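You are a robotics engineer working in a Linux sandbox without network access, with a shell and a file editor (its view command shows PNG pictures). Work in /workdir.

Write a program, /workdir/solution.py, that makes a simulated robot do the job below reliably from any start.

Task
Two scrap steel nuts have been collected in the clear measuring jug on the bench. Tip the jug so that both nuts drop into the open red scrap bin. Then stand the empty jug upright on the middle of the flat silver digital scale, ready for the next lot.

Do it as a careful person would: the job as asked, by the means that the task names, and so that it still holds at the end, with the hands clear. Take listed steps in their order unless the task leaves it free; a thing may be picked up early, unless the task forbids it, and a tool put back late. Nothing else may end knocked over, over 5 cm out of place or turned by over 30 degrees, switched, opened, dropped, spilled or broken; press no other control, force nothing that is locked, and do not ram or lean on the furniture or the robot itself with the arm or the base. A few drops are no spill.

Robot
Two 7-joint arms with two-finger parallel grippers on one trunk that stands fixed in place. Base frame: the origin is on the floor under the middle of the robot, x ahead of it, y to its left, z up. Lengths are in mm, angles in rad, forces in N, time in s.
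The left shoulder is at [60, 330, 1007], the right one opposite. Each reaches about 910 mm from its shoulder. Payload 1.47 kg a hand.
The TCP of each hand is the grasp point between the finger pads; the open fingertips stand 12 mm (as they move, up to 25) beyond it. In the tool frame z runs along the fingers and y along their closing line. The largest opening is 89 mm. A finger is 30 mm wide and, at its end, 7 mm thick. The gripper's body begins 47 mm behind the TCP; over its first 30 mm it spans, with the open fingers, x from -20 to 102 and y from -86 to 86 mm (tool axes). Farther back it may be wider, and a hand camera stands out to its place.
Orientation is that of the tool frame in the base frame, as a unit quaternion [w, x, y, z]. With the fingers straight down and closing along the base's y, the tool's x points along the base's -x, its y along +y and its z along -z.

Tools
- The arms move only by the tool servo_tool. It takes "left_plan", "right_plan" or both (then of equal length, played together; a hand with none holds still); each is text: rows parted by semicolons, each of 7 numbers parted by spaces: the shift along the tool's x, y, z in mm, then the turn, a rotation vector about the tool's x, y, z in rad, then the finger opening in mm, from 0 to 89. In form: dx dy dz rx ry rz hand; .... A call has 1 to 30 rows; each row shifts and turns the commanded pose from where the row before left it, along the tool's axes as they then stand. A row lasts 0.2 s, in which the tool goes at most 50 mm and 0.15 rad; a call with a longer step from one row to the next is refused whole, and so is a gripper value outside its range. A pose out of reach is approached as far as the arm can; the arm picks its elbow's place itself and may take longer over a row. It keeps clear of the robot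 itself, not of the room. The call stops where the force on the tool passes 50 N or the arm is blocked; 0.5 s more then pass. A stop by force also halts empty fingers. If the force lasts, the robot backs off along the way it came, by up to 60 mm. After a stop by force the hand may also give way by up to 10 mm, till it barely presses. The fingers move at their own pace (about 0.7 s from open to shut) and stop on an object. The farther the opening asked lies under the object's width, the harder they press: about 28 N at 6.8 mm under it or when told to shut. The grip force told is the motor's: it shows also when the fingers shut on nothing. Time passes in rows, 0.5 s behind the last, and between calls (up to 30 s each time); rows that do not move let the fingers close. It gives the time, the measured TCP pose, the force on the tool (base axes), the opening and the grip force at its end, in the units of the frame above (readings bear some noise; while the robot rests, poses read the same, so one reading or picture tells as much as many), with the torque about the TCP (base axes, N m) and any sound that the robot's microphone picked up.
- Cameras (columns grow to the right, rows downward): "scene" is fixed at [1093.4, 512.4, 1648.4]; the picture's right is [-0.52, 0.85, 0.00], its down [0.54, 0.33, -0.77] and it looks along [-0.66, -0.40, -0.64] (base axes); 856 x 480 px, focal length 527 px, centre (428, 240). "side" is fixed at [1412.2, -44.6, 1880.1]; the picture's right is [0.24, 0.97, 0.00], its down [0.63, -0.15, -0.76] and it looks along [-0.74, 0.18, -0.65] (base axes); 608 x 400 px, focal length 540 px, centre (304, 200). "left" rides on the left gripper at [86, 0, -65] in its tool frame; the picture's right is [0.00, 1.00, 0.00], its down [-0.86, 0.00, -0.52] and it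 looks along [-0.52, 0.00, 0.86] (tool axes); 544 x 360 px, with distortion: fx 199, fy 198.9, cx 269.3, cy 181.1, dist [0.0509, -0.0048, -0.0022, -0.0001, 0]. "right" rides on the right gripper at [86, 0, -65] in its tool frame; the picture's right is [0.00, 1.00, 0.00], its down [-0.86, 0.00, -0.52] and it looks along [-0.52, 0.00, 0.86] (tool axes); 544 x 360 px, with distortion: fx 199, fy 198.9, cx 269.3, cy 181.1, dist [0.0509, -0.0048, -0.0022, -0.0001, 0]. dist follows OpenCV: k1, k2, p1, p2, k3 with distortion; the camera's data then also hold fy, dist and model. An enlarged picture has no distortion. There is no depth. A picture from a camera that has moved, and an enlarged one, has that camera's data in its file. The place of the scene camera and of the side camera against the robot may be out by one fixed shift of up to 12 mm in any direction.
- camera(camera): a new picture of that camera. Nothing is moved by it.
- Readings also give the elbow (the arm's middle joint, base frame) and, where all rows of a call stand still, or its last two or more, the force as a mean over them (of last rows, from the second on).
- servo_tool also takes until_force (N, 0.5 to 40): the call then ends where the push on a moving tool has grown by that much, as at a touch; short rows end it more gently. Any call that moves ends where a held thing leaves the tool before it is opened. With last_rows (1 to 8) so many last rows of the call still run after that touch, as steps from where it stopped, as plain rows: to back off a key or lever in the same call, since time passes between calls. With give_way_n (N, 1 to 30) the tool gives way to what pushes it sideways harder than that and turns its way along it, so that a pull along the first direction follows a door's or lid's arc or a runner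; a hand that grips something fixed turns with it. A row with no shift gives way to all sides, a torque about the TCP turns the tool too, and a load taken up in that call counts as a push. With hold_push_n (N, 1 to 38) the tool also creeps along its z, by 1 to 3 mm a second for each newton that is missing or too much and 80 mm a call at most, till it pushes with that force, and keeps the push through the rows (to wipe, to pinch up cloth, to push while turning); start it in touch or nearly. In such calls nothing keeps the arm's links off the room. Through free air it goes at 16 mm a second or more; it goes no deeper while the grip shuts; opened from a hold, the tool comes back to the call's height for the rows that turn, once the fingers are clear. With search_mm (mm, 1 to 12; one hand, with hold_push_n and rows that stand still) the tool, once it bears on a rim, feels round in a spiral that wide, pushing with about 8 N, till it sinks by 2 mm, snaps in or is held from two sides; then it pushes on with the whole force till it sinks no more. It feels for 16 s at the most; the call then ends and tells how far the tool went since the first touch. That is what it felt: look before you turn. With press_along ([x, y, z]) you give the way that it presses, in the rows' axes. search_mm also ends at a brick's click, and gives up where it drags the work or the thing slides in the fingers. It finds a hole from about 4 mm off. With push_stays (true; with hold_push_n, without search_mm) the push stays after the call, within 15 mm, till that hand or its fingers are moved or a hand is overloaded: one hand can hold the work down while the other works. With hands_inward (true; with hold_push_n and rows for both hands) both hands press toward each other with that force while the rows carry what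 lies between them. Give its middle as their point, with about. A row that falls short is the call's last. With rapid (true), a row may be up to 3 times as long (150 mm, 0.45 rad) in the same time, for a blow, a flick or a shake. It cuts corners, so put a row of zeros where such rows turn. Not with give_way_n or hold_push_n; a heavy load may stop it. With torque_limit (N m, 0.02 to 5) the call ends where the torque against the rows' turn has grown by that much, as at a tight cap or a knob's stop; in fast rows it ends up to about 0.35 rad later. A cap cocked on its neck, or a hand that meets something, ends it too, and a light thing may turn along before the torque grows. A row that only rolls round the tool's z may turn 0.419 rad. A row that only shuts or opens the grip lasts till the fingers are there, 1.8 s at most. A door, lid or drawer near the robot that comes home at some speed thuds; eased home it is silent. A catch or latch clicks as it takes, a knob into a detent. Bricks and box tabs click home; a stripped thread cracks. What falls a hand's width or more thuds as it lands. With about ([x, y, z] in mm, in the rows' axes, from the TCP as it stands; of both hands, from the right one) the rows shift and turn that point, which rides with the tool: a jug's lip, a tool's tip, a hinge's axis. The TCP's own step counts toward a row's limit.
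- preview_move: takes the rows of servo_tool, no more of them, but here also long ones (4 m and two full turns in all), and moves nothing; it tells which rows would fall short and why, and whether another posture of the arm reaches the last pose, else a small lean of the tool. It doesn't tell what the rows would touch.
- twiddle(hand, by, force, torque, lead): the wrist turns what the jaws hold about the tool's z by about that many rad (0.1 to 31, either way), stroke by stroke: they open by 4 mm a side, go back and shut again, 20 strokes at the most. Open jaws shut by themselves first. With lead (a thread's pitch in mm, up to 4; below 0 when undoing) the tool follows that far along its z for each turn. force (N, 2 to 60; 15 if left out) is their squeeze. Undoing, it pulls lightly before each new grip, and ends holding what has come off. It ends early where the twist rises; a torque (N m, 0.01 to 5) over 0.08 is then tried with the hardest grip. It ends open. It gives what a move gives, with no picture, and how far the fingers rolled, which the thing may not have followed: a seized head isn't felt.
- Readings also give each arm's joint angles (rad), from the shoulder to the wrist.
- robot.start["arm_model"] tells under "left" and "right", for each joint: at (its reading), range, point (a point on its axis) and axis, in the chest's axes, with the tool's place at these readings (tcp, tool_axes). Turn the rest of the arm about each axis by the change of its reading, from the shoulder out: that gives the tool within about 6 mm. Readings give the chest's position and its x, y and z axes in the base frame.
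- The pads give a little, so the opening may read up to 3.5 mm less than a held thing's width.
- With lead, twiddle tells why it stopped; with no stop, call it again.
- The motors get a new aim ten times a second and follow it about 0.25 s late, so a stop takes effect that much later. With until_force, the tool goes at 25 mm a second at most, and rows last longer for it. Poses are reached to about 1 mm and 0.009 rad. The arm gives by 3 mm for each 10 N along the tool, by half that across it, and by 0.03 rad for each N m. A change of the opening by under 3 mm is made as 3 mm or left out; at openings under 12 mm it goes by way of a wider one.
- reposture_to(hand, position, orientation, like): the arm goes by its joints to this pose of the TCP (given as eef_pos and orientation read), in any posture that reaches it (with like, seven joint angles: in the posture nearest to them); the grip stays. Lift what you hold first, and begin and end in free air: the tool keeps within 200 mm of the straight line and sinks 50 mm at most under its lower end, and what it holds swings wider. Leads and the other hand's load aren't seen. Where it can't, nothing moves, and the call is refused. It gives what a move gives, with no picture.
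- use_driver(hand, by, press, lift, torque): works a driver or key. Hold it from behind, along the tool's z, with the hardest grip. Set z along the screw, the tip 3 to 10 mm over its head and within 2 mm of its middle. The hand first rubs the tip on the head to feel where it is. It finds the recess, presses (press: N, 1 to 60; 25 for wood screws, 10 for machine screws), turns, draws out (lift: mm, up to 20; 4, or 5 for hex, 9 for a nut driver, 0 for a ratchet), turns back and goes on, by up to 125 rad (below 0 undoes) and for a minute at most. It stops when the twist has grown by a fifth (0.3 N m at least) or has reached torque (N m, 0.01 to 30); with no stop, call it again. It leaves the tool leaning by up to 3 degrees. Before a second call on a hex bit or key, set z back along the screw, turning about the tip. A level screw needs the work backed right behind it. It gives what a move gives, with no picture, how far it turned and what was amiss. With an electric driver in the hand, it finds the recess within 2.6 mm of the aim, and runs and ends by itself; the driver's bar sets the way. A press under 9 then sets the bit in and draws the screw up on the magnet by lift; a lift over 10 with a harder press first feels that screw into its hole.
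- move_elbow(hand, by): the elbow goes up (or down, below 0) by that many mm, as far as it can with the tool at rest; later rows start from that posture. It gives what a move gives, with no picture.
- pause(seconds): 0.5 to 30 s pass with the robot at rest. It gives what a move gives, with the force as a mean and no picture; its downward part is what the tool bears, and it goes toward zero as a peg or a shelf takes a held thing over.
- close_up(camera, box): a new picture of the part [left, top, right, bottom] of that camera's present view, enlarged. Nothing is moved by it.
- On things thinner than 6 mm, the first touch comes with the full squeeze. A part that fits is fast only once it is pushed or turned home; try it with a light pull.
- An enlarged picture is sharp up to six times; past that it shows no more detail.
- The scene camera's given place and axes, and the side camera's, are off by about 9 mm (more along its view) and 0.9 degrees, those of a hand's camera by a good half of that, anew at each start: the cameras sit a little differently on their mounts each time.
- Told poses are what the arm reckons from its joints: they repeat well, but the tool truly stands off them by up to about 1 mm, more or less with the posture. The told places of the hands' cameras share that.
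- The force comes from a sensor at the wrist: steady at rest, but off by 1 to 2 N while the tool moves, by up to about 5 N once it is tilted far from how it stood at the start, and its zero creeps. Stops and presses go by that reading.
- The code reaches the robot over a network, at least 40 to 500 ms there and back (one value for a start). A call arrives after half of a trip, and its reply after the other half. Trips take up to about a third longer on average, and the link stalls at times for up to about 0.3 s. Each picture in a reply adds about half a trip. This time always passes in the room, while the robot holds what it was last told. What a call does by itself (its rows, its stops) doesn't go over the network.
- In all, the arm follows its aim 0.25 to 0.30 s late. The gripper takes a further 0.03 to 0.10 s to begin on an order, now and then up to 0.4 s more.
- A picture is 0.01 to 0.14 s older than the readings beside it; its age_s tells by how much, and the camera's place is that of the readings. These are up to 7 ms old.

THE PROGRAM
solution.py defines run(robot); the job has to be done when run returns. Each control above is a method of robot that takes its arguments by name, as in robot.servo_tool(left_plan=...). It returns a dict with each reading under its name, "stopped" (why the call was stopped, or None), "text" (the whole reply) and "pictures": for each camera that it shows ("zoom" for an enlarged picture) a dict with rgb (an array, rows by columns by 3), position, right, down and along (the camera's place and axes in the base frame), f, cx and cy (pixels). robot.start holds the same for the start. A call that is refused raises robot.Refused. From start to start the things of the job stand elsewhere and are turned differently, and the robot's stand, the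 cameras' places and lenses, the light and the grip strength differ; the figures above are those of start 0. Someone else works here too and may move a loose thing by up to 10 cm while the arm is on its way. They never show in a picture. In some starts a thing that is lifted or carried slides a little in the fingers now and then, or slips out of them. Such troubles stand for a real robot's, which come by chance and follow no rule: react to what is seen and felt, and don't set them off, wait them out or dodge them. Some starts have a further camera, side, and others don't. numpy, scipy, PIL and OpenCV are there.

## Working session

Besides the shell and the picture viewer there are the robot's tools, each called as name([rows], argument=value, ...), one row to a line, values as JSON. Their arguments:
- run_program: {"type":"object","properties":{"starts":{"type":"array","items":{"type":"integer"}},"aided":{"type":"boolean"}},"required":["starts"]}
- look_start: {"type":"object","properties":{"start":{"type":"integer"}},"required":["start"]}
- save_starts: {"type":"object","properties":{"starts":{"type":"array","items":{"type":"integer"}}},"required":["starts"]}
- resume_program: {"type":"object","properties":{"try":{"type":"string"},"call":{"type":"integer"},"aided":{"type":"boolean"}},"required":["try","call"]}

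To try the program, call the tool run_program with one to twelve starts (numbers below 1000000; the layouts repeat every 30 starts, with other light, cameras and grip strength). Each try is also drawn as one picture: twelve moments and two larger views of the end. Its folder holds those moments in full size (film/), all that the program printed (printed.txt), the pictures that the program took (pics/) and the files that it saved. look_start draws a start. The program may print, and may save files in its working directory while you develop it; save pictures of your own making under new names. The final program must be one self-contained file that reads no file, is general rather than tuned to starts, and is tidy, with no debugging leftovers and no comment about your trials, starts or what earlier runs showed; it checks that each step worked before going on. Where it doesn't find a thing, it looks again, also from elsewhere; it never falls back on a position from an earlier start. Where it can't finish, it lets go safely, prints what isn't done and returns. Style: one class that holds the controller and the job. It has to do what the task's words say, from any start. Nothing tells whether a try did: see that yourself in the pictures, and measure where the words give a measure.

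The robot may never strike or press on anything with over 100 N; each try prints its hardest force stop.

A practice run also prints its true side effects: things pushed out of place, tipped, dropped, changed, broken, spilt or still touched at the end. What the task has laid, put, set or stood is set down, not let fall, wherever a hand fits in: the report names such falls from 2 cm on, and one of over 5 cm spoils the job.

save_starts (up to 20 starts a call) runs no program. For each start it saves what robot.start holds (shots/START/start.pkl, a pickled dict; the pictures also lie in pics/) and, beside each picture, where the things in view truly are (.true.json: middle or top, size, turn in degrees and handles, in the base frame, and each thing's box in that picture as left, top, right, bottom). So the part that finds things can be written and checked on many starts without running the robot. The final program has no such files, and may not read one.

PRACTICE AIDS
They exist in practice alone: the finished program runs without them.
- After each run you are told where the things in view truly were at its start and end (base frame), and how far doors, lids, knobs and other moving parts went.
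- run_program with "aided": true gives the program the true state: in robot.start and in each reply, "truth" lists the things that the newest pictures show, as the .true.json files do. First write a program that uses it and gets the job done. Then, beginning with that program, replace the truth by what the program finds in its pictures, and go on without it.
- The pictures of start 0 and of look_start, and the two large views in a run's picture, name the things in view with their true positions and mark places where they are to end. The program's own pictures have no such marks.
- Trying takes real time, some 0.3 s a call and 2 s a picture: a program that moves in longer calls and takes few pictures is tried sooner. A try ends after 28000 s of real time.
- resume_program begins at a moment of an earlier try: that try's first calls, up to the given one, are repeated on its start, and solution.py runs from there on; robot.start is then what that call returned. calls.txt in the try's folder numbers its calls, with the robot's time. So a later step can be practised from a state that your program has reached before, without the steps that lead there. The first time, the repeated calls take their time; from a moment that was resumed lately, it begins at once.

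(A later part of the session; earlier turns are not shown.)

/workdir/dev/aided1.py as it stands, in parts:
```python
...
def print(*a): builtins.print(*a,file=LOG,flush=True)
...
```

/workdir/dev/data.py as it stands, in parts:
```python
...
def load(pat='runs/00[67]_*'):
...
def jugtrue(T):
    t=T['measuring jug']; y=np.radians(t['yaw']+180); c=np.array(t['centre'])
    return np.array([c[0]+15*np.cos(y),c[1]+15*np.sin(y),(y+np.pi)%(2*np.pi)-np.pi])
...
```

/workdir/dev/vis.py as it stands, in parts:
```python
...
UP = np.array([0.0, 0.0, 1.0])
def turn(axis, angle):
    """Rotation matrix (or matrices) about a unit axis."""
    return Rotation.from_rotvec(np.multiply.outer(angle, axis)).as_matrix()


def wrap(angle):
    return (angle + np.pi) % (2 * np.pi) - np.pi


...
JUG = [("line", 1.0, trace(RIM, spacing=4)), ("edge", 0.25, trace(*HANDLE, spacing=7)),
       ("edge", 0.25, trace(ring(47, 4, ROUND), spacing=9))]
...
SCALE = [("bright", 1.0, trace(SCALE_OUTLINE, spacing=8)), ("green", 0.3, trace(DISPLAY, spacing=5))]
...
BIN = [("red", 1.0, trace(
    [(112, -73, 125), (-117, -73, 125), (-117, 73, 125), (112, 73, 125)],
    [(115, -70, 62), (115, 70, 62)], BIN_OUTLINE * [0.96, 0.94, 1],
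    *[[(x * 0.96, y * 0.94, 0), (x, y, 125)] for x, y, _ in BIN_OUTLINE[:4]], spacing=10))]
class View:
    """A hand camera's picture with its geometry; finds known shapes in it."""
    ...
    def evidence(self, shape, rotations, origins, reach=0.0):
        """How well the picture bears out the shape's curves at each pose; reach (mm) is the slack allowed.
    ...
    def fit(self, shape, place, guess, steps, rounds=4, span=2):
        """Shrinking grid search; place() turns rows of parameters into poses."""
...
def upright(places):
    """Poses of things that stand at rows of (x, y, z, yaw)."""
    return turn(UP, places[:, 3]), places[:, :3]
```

View /workdir/dev/v.png

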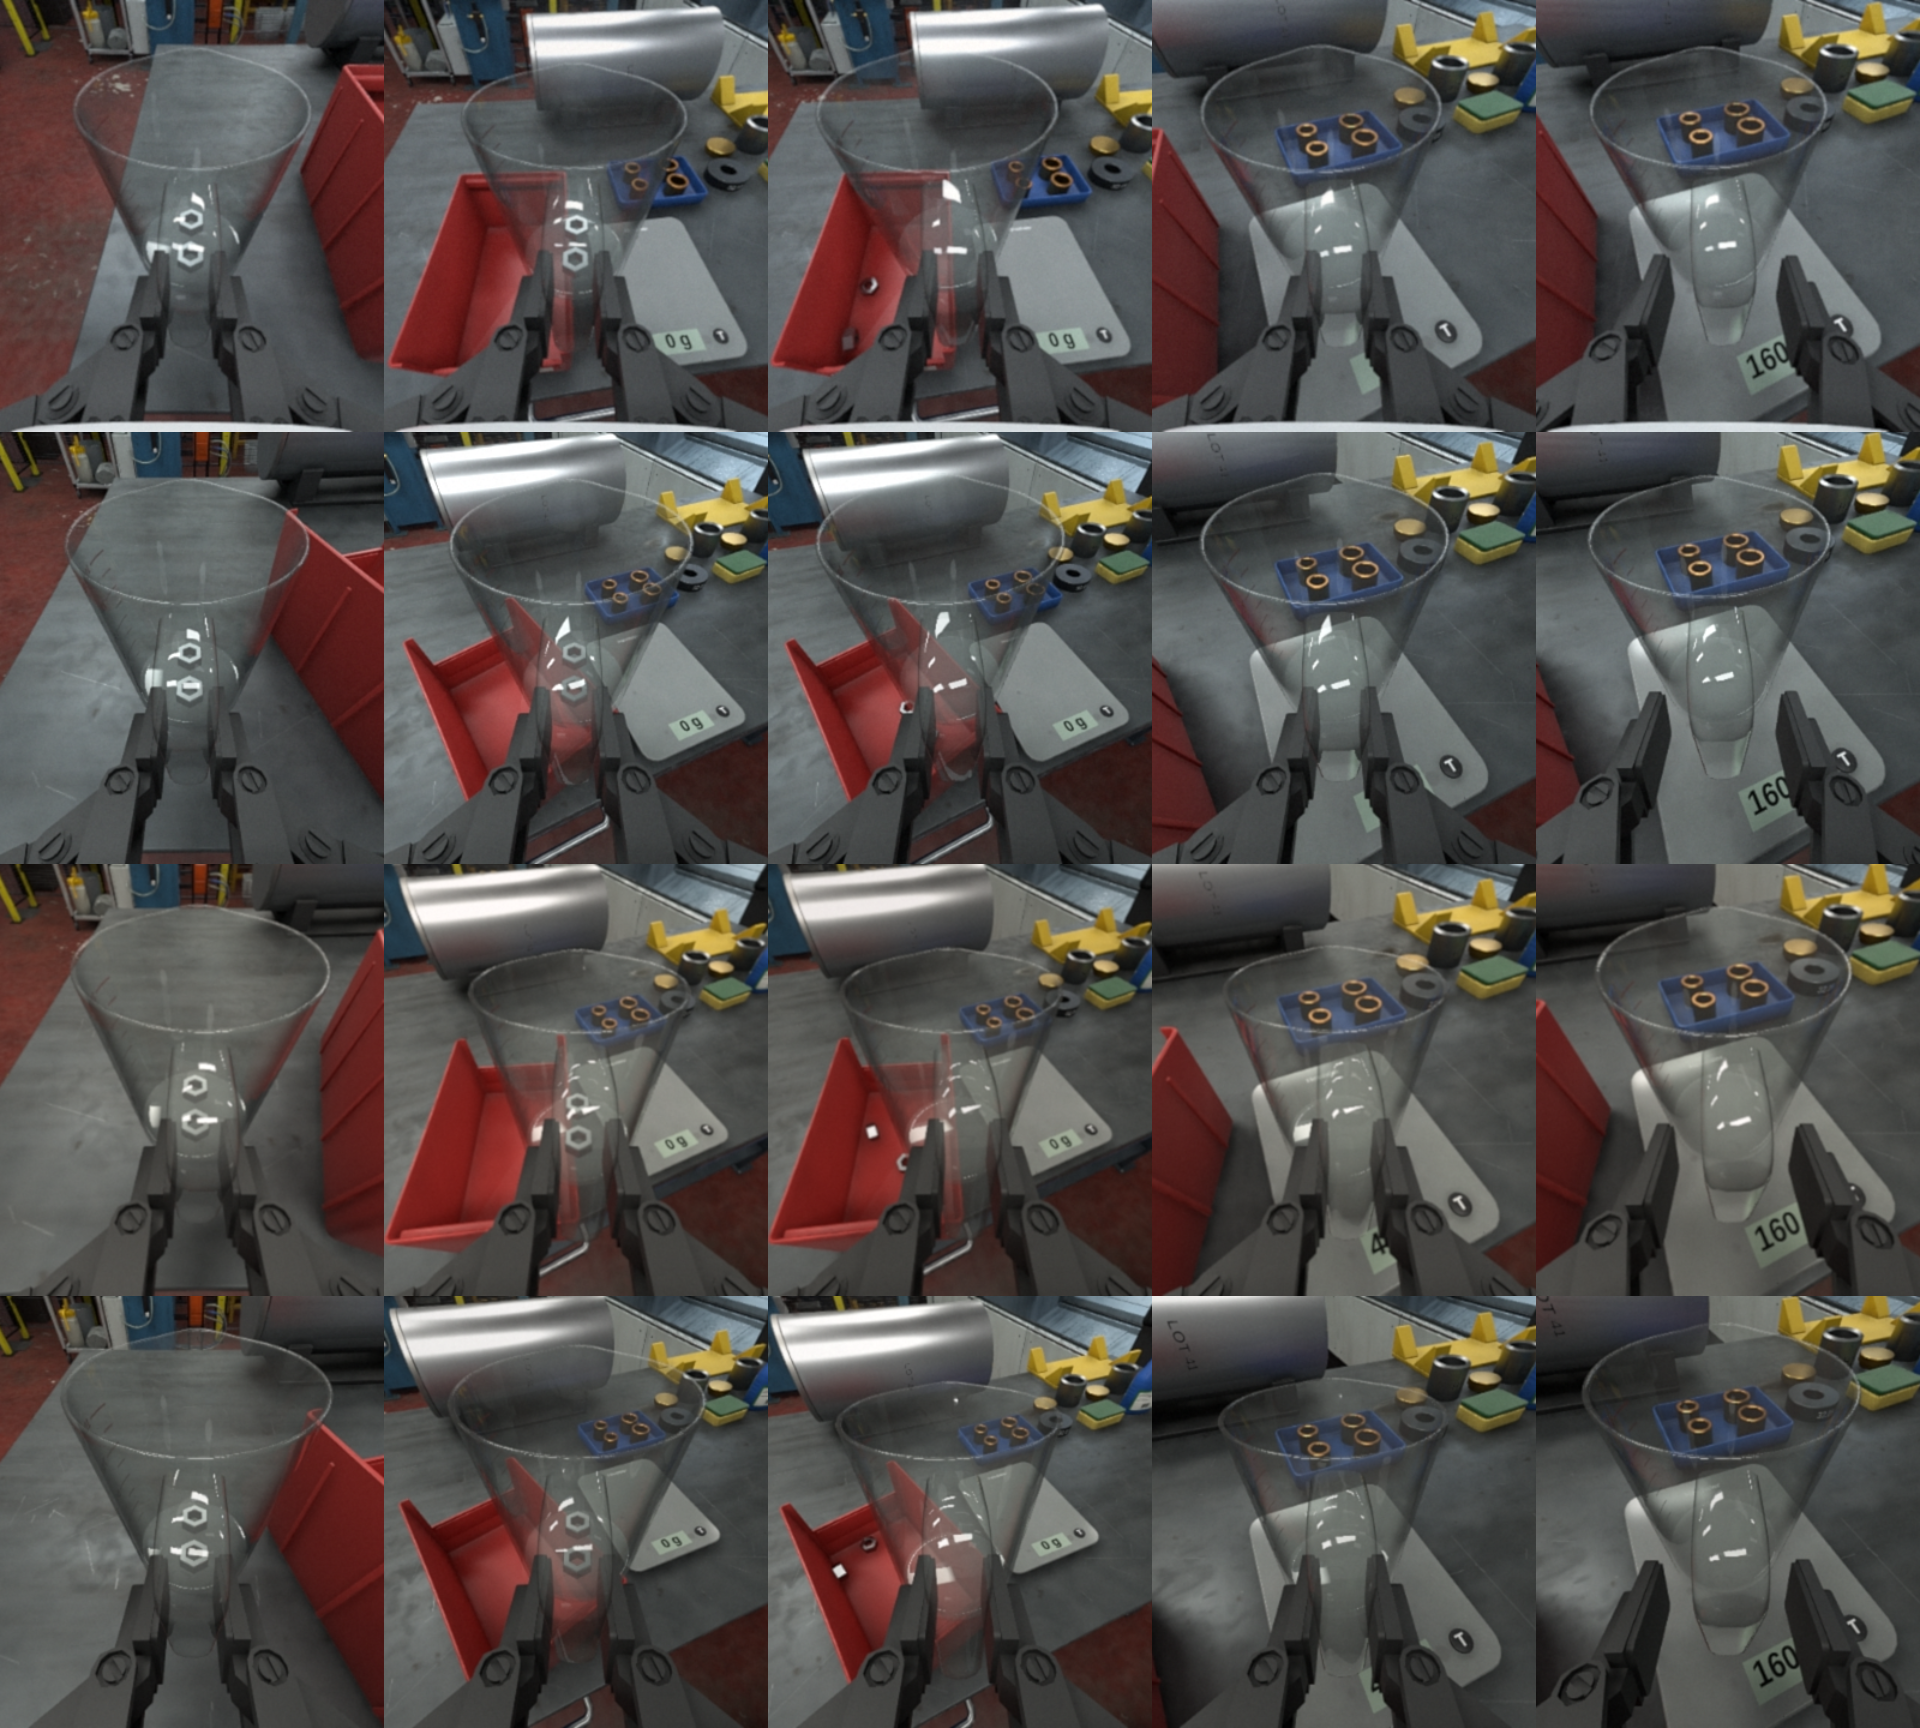

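```bash
cd /workdir; cat > dev/e3.py <<'EOF'
import sys,time; sys.path.insert(0,'/workdir/dev')
from data import load,jugtrue
from vis import *
np.set_printoptions(precision=1,suppress=True,linewidth=220)
def toolframe(P):
    z=0.856*P['along']-0.517*P['down']; y=P['right']; x=np.cross(y,z); R=np.column_stack([x,y,z])
    return R,P['position']-R@[86,0,-65]
Y=np.array([0,1.,0])
ims=[]
for s,D in load():
    P,T=D['lift1']; v=View(P); R,t=toolframe(P); tr=jugtrue(T); z=T['measuring jug']['centre'][2]-72
    p,sc=v.fit(JUG,upright,np.array([tr[0],tr[1],z,tr[2]]),np.array([3,3,3,0.0]),rounds=1,span=5)
    p,sc=v.fit(JUG,upright,p,np.array([1.5,1.5,1.5,0.02]),rounds=3)
    Rr=R.T@turn(UP,p[3]); pr=R.T@(p[:3]-t); g=np.array([-95,0,95.]); gp=pr+Rr@g
    line='%3s |'%s
    for tag in ('overbin','poured','scale_far','scale_hover'):
        P,T=D[tag]; v=View(P); R,t=toolframe(P)
        def place(q):
            S=Rr@turn(Y,q[:,2])@turn(UP,q[:,3]); return R@S, t+(gp-S@g+np.column_stack([q[:,0],0*q[:,0],q[:,1]]))@R.T
        t0=time.time()
        q,sc=v.fit(JUG,place,np.array([0,0,0.12,0]),np.array([0,0,0.012,0.012]),rounds=1,span=22)
        q,sc2=v.fit(JUG,place,q,np.array([1.2,1.2,0.008,0.008]),rounds=3)
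        z=R[:,2]; line+=' %2d:%5.1f %2.0f:%4.1f(%4.1f %4.1f)%.2f'%(T['measuring jug']['tilt'],np.degrees(q[2]),np.degrees(wrap(jugtrue(T)[2]-np.arctan2(z[1],z[0]))),np.degrees(q[3]),q[0],q[1],sc2)
    print(line,'%.2f'%(time.time()-t0))
    if s in('50','7','66','56','1'): ims.append(np.vstack([D[t][0]['rgb'][:,80:464,::-1] for t in ('poured','scale_far','scale_hover')]))
cv2.imwrite('dev/v.png',np.hstack(ims))
EOF
python3 dev/e3.py
```

```text
  1 |  0:  0.1 -1:-0.2( 0.0  0.3)0.71  0:  0.0 -1:-0.1( 0.3  0.0)0.68  0: -0.5 -1: 0.0(-0.3  1.2)0.75  3:  2.8 -1:-0.2(-0.3  1.5)0.77 0.10
 13 |  0:  0.2  1: 0.2( 0.6 -0.3)0.71  0:  0.7  0: 0.0( 1.2 -1.2)0.72  0:  0.1 -0: 0.0( 0.3  0.6)0.68  0:  0.0 -0: 0.2( 0.0  0.0)0.80 0.10
 16 |  0: -0.2  0: 0.0(-0.3  0.9)0.79  0:  0.0  0: 0.5(-0.6  0.9)0.80  0: -0.3  0: 0.6(-0.9  1.8)0.79  0: -0.5  1: 0.7(-1.2  1.8)0.86 0.09
 17 |  0: -0.2 -1: 0.1(-0.9  0.6)0.70  0:  0.0 -1: 0.5(-0.6  0.0)0.68  0:  0.1 -0: 0.3(-0.3  0.3)0.66  0:  0.0 -1: 0.3(-0.3  0.3)0.81 0.10
  3 |  3:  3.8  1: 0.7( 0.9 -1.5)0.77  3:  3.7  1: 0.6( 0.9 -1.2)0.81  4:  3.3  1: 0.8( 0.3  0.0)0.71  3:  3.8  1: 0.7( 0.9 -0.6)0.90 0.10
  5 |  0:  0.9  0: 0.5( 2.4  1.8)0.62  2:  2.5  3: 3.0( 2.1  1.8)0.61  2:  3.0  2: 2.9( 2.4  1.8)0.60  2:  2.8  2: 2.8( 1.8  2.4)0.73 0.10
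  7 |  3:  3.8  0: 0.6( 0.6  0.3)0.80  1: -0.1  6: 6.4( 0.3 -1.8)0.72  0: -0.7  6: 6.5(-0.6 -0.3)0.65  1: -0.1  6: 6.5( 0.0 -2.1)0.89 0.10
  9 | 10: 10.9  1: 1.1( 0.9  0.0)0.81 10: 10.7  4: 4.9( 1.2  0.0)0.76 10: 10.3  4: 4.8( 0.6  0.9)0.72  8:  9.7  4: 5.0( 0.9  0.6)0.74 0.10
 42 |  3:  3.0  0:-0.1( 0.3  1.2)0.69  3:  2.6 -0: 0.2(-0.3  1.2)0.70  3:  3.1  0: 0.0( 0.6  0.0)0.67  3:  3.0 -0: 0.2( 0.0  0.6)0.91 0.10
 44 |  0:  0.5 -0: 0.0( 0.3  0.0)0.69  1: -0.9  4: 3.9( 0.6  0.6)0.72  1: -1.3  4: 4.0( 0.0  0.0)0.67  1: -0.9  4: 4.0( 0.3  0.3)0.86 0.10
 48 |  0: -1.1 -0: 0.2(-2.4  0.6)0.67  0: -1.0  0: 0.2(-2.1  0.6)0.70  0: -1.3 -0: 0.5(-2.7  0.9)0.65  0: -1.3 -0: 0.3(-2.7  1.2)0.85 0.10
 50 |  4:  3.9  0: 0.7( 0.9 -0.6)0.73 10: 11.1  4: 4.5(-0.3 -0.6)0.88 11:  9.6  2: 1.4(-2.7  1.2)0.73  8:  8.9  1: 1.5(-2.1  1.5)0.71 0.11
 51 |  0:  0.7 -0: 0.2( 1.2 -1.8)0.76  0:  0.0 -0:-0.3( 0.0  1.5)0.72  0:  0.5 -0: 0.2( 0.9 -1.2)0.69  0:  0.2 -0: 0.2( 0.6 -0.6)0.87 0.10
 52 |  0: -0.7 -1: 0.3(-1.2  1.5)0.79  3:  2.5  4: 4.0( 0.0  1.2)0.78  4:  4.6  3: 3.1( 0.0  1.5)0.76  8:  8.8  1: 1.4( 0.0  2.7)0.82 0.10
 54 |  3:  3.9 -1: 0.8( 1.2 -1.8)0.60 11: 11.0  3: 3.6(-1.5 -2.1)0.62 12: 11.0  3: 3.6(-1.5 -1.8)0.56  9: 10.5  3: 3.7(-0.3 -1.2)0.64 0.09
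 55 |  0:  0.3  0: 0.0( 0.6 -0.6)0.75  0:  0.5  0: 0.2( 0.6 -0.6)0.71  1:  0.5  0: 0.6( 0.6  0.0)0.69  0:  0.3  0: 0.5( 0.3  0.0)0.83 0.09
 56 |  0:  1.5  0: 1.6( 1.5 -1.2)0.66  0:  0.3  0: 1.7( 1.8 -1.2)0.61  1:  0.3  0: 1.0( 1.2  0.9)0.62  4:  5.0  1: 1.4( 1.2 -3.0)0.67 0.09
 58 |  0:  0.7  0: 0.2( 0.9 -1.5)0.74  0:  0.2  1: 0.5( 0.6 -0.3)0.71  0:  0.1  1: 0.5( 0.3 -0.3)0.67  0:  0.1  0: 0.5( 0.3  0.6)0.81 0.10
 59 |  0:  0.2 -1: 0.0( 0.3 -0.3)0.74  0: -0.2  0: 0.2(-0.3  1.2)0.71  0: -0.2  0: 0.1(-0.3  1.2)0.72  0:  0.0 -0: 0.2( 0.0  0.6)0.84 0.10
 66 |  0: -0.5 -1: 0.2(-0.3  1.2)0.84  0: -0.2 -1: 0.0( 0.3  0.6)0.81  0: -0.2 -1:-0.1( 0.3  0.6)0.71  0: -0.5 -1:-0.1( 0.0  1.5)0.86 0.09
```

View /workdir/dev/v.png

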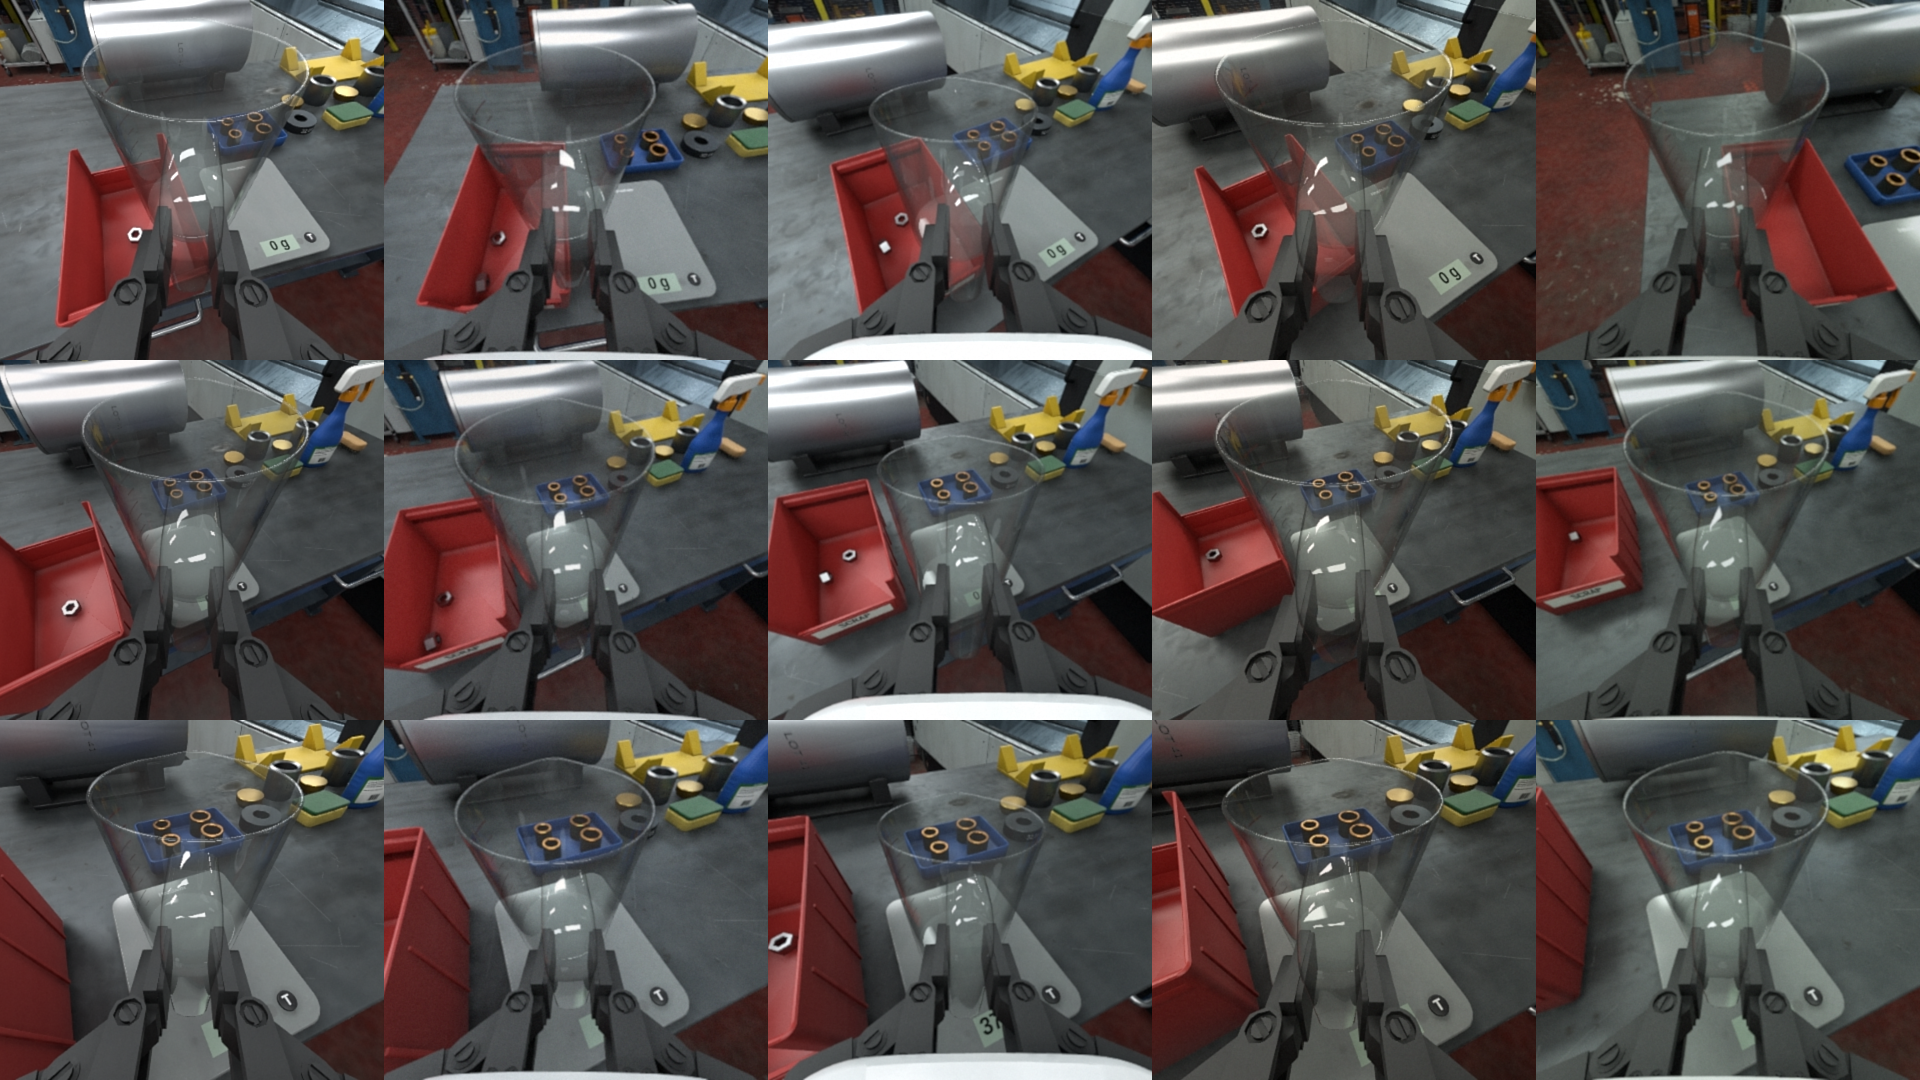

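```bash
cd /workdir; cat > dev/e4.py <<'EOF'
import sys,time; sys.path.insert(0,'/workdir/dev')
from data import load,jugtrue
from vis import *
rng=np.random.default_rng(0)
def grid(*axes): return np.array(list(itertools.product(*axes)))
def track(v,shape,prior,cell):
    off=np.arange(-112,113,cell)
    tried=prior+grid(off,off,[0],np.arange(-0.42,0.43,0.07))
    sc=v.evidence(shape,*upright(tried),reach=cell)
    return max((v.fit(shape,upright,tried[i],np.array([cell/2,cell/2,0,0.035]),rounds=3) for i in np.argsort(-sc)[:6]),key=lambda f:f[1])
for what,tags in (('scale',('poured','scale_far','scale_hover','end')),('bin',('lift2','overbin','poured','scale_far'))):
  for tag in tags:
    res=[];t0=time.time()
    for s,D in load():
        P,T=D[tag]; v=View(P)
        if what=='bin': t=T['scrap bin']; tr=np.r_[t['centre'][:2],850,np.radians(t['yaw']-90)]
        else: t=T['kitchen scale pan']; tr=np.r_[t['top'][:2],868,np.radians(t['yaw']+90)]
        a=rng.uniform(0,7); r=rng.uniform(0,100)
        p,sc=track(v,SCALE if what=='scale' else BIN,tr+[r*np.cos(a),r*np.sin(a),0,rng.uniform(-.3,.3)],8)
        res.append([p[0]-tr[0],p[1]-tr[1],np.degrees(wrap(p[3]-tr[3])),sc*100])
    print(what,tag,'%.2fs'%((time.time()-t0)/len(res)))
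    for n,r in zip(('dx','dy','yaw','sc'),np.array(res).T): print('  %-4s'%n,' '.join('%3.0f'%x for x in r))
EOF
python3 dev/e4.py
```

```text
scale poured 0.29s
  dx     2  -0   2  -5  -4  -9   3  -5   3   1  11   6  -4  -3  -2   3  -6  -1   5  -0
  dy    -6   1   2   6  -2  -9   5   0   3   6   2  -3   5   5   3   6  -5  -4   7   5
  yaw    0   0   0   1  -0  -0  -0   1   0   1  -0  -0  -0  -0   1   1  -0   1   1  -0
  sc    55  59  47  63  70  62  49  53  66  68  49  51  72  74  65  68  41  58  33  39
scale scale_far 0.30s
  dx     4  -1  -2  -5  -3  -7   2  -5   2  -1  11   5  -4  -5  -2   1  -3  -2   4   3
  dy    -5   2  -2   3   1  -6   1   0   3   5   4  -4   7   3   3   5  -2  -1   3   3
  yaw   -1  -0  -1  -0  -1  -0  -2  -1   0  -0   1   1  -0  -1   0  -0  -2   0   0  -0
  sc    32  36  36  42  45  40  37  41  43  42  39  37  46  43  37  44  26  38  39  36
scale scale_hover 0.36s
  dx     4   2  -6  -4  -2  -5  -0  -4   1   1   7   1  -4  -3   0   2   2  -3   4   2
  dy    -2   4  -2   4   1  -6   1  -1   3   2   3  -5   6   3   2   4  -2  -0   4   3
  yaw   -1   1  -0  -0  -1   0  -2  -0   0  -0   2  -1   0  -0   1   0   0   0   0  -0
  sc    25  31  33  38  44  40  27  43  43  29  44  28  40  24  30  42  21  36  31  40
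scale end 0.37s
  dx     4   0  -1  -4  -2  -6   2  -5   2   1  10   3  -3  -4  -2   3   0  -1   3   3
  dy    -4   3  -1   5   1  -6   2   1   4   5   6  -1   7   4   2   6   0  -1   5   2
  yaw   -0   0   0  -0  -0   0  -0   0   0   0   1   0   0   0   1   0   0   0   1  -0
  sc    73  77  75  79  77  79  75  75  77  77  78  75  78  78  72  80  67  76  75  74
bin lift2 0.65s
  dx    10   4  -1  -4  -5  -5   0   4  -1   1   9   6  -7  -7   6   6   3   6   2   2
  dy   -11  -2   1   3  -3 -10   6  -4   4   5   6   3   5   6  -7   3  -3  -5   7   2
  yaw    2   1   1  -0   1   2  -1   1   0   1   2   1   1   1   1   1  -0   0   1   0
  sc    18  17  32  19  26  19  24  20  29  26  23  28  26  24  16  21  18  17  27  26
bin overbin 0.59s
  dx    15   5   0  -5  -4  -8   3  -2  -2   3   3   2  -9  -5   4   2  12  -4   5   1
  dy     5   7  -5   3  -0  -4  -1   2   4   5   4  -5   5  -1   7   4  10  88   5   1
  yaw    1   1   1  -1   0  -2  -0   2   0   1   1   0  -1  -1   1   1   0   2   1   1
  sc    14  14  19  21  18  15  20  16  16  17  15  18  23  20  13  16  14  15  16  20
bin poured 0.67s
  dx    14   5  -1  -4  -4  -4   2  -7   2  -2   3  -0  -9  -5   3   1  10  -7   3   1
  dy     5   8  -5   3  -0  -4  -2  -1   4   3   4  -5   5  -1   9   4  10  -2   4  -0
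  yaw    0   1   1   1  -1   2  -0  -1  -0   0   1   0  -1  -1   1   1   0   0   0   0
  sc    15  14  22  23  18  14  22  15  16  16  16  18  25  21  14  17  14  15  16  22
bin scale_far 0.66s
  dx    15   4  -3  -6  -3  -5   4  -7  -1  -1   4   1  -7  -4   9   8  -1   5   4   3
  dy   -10   9  -4   2   1  -4  -2   4   3   0   7  -7   4  -2  -0   2   9   3   4   1
  yaw    4  -1   0   1  -0  -1   0  -3   1   0   2   1   1  -0   4   1   0  -0   0   0
  sc    18  19  28  18  28  25  26  20  27  33  29  33  29  30  17  22  22  19  31  31
```

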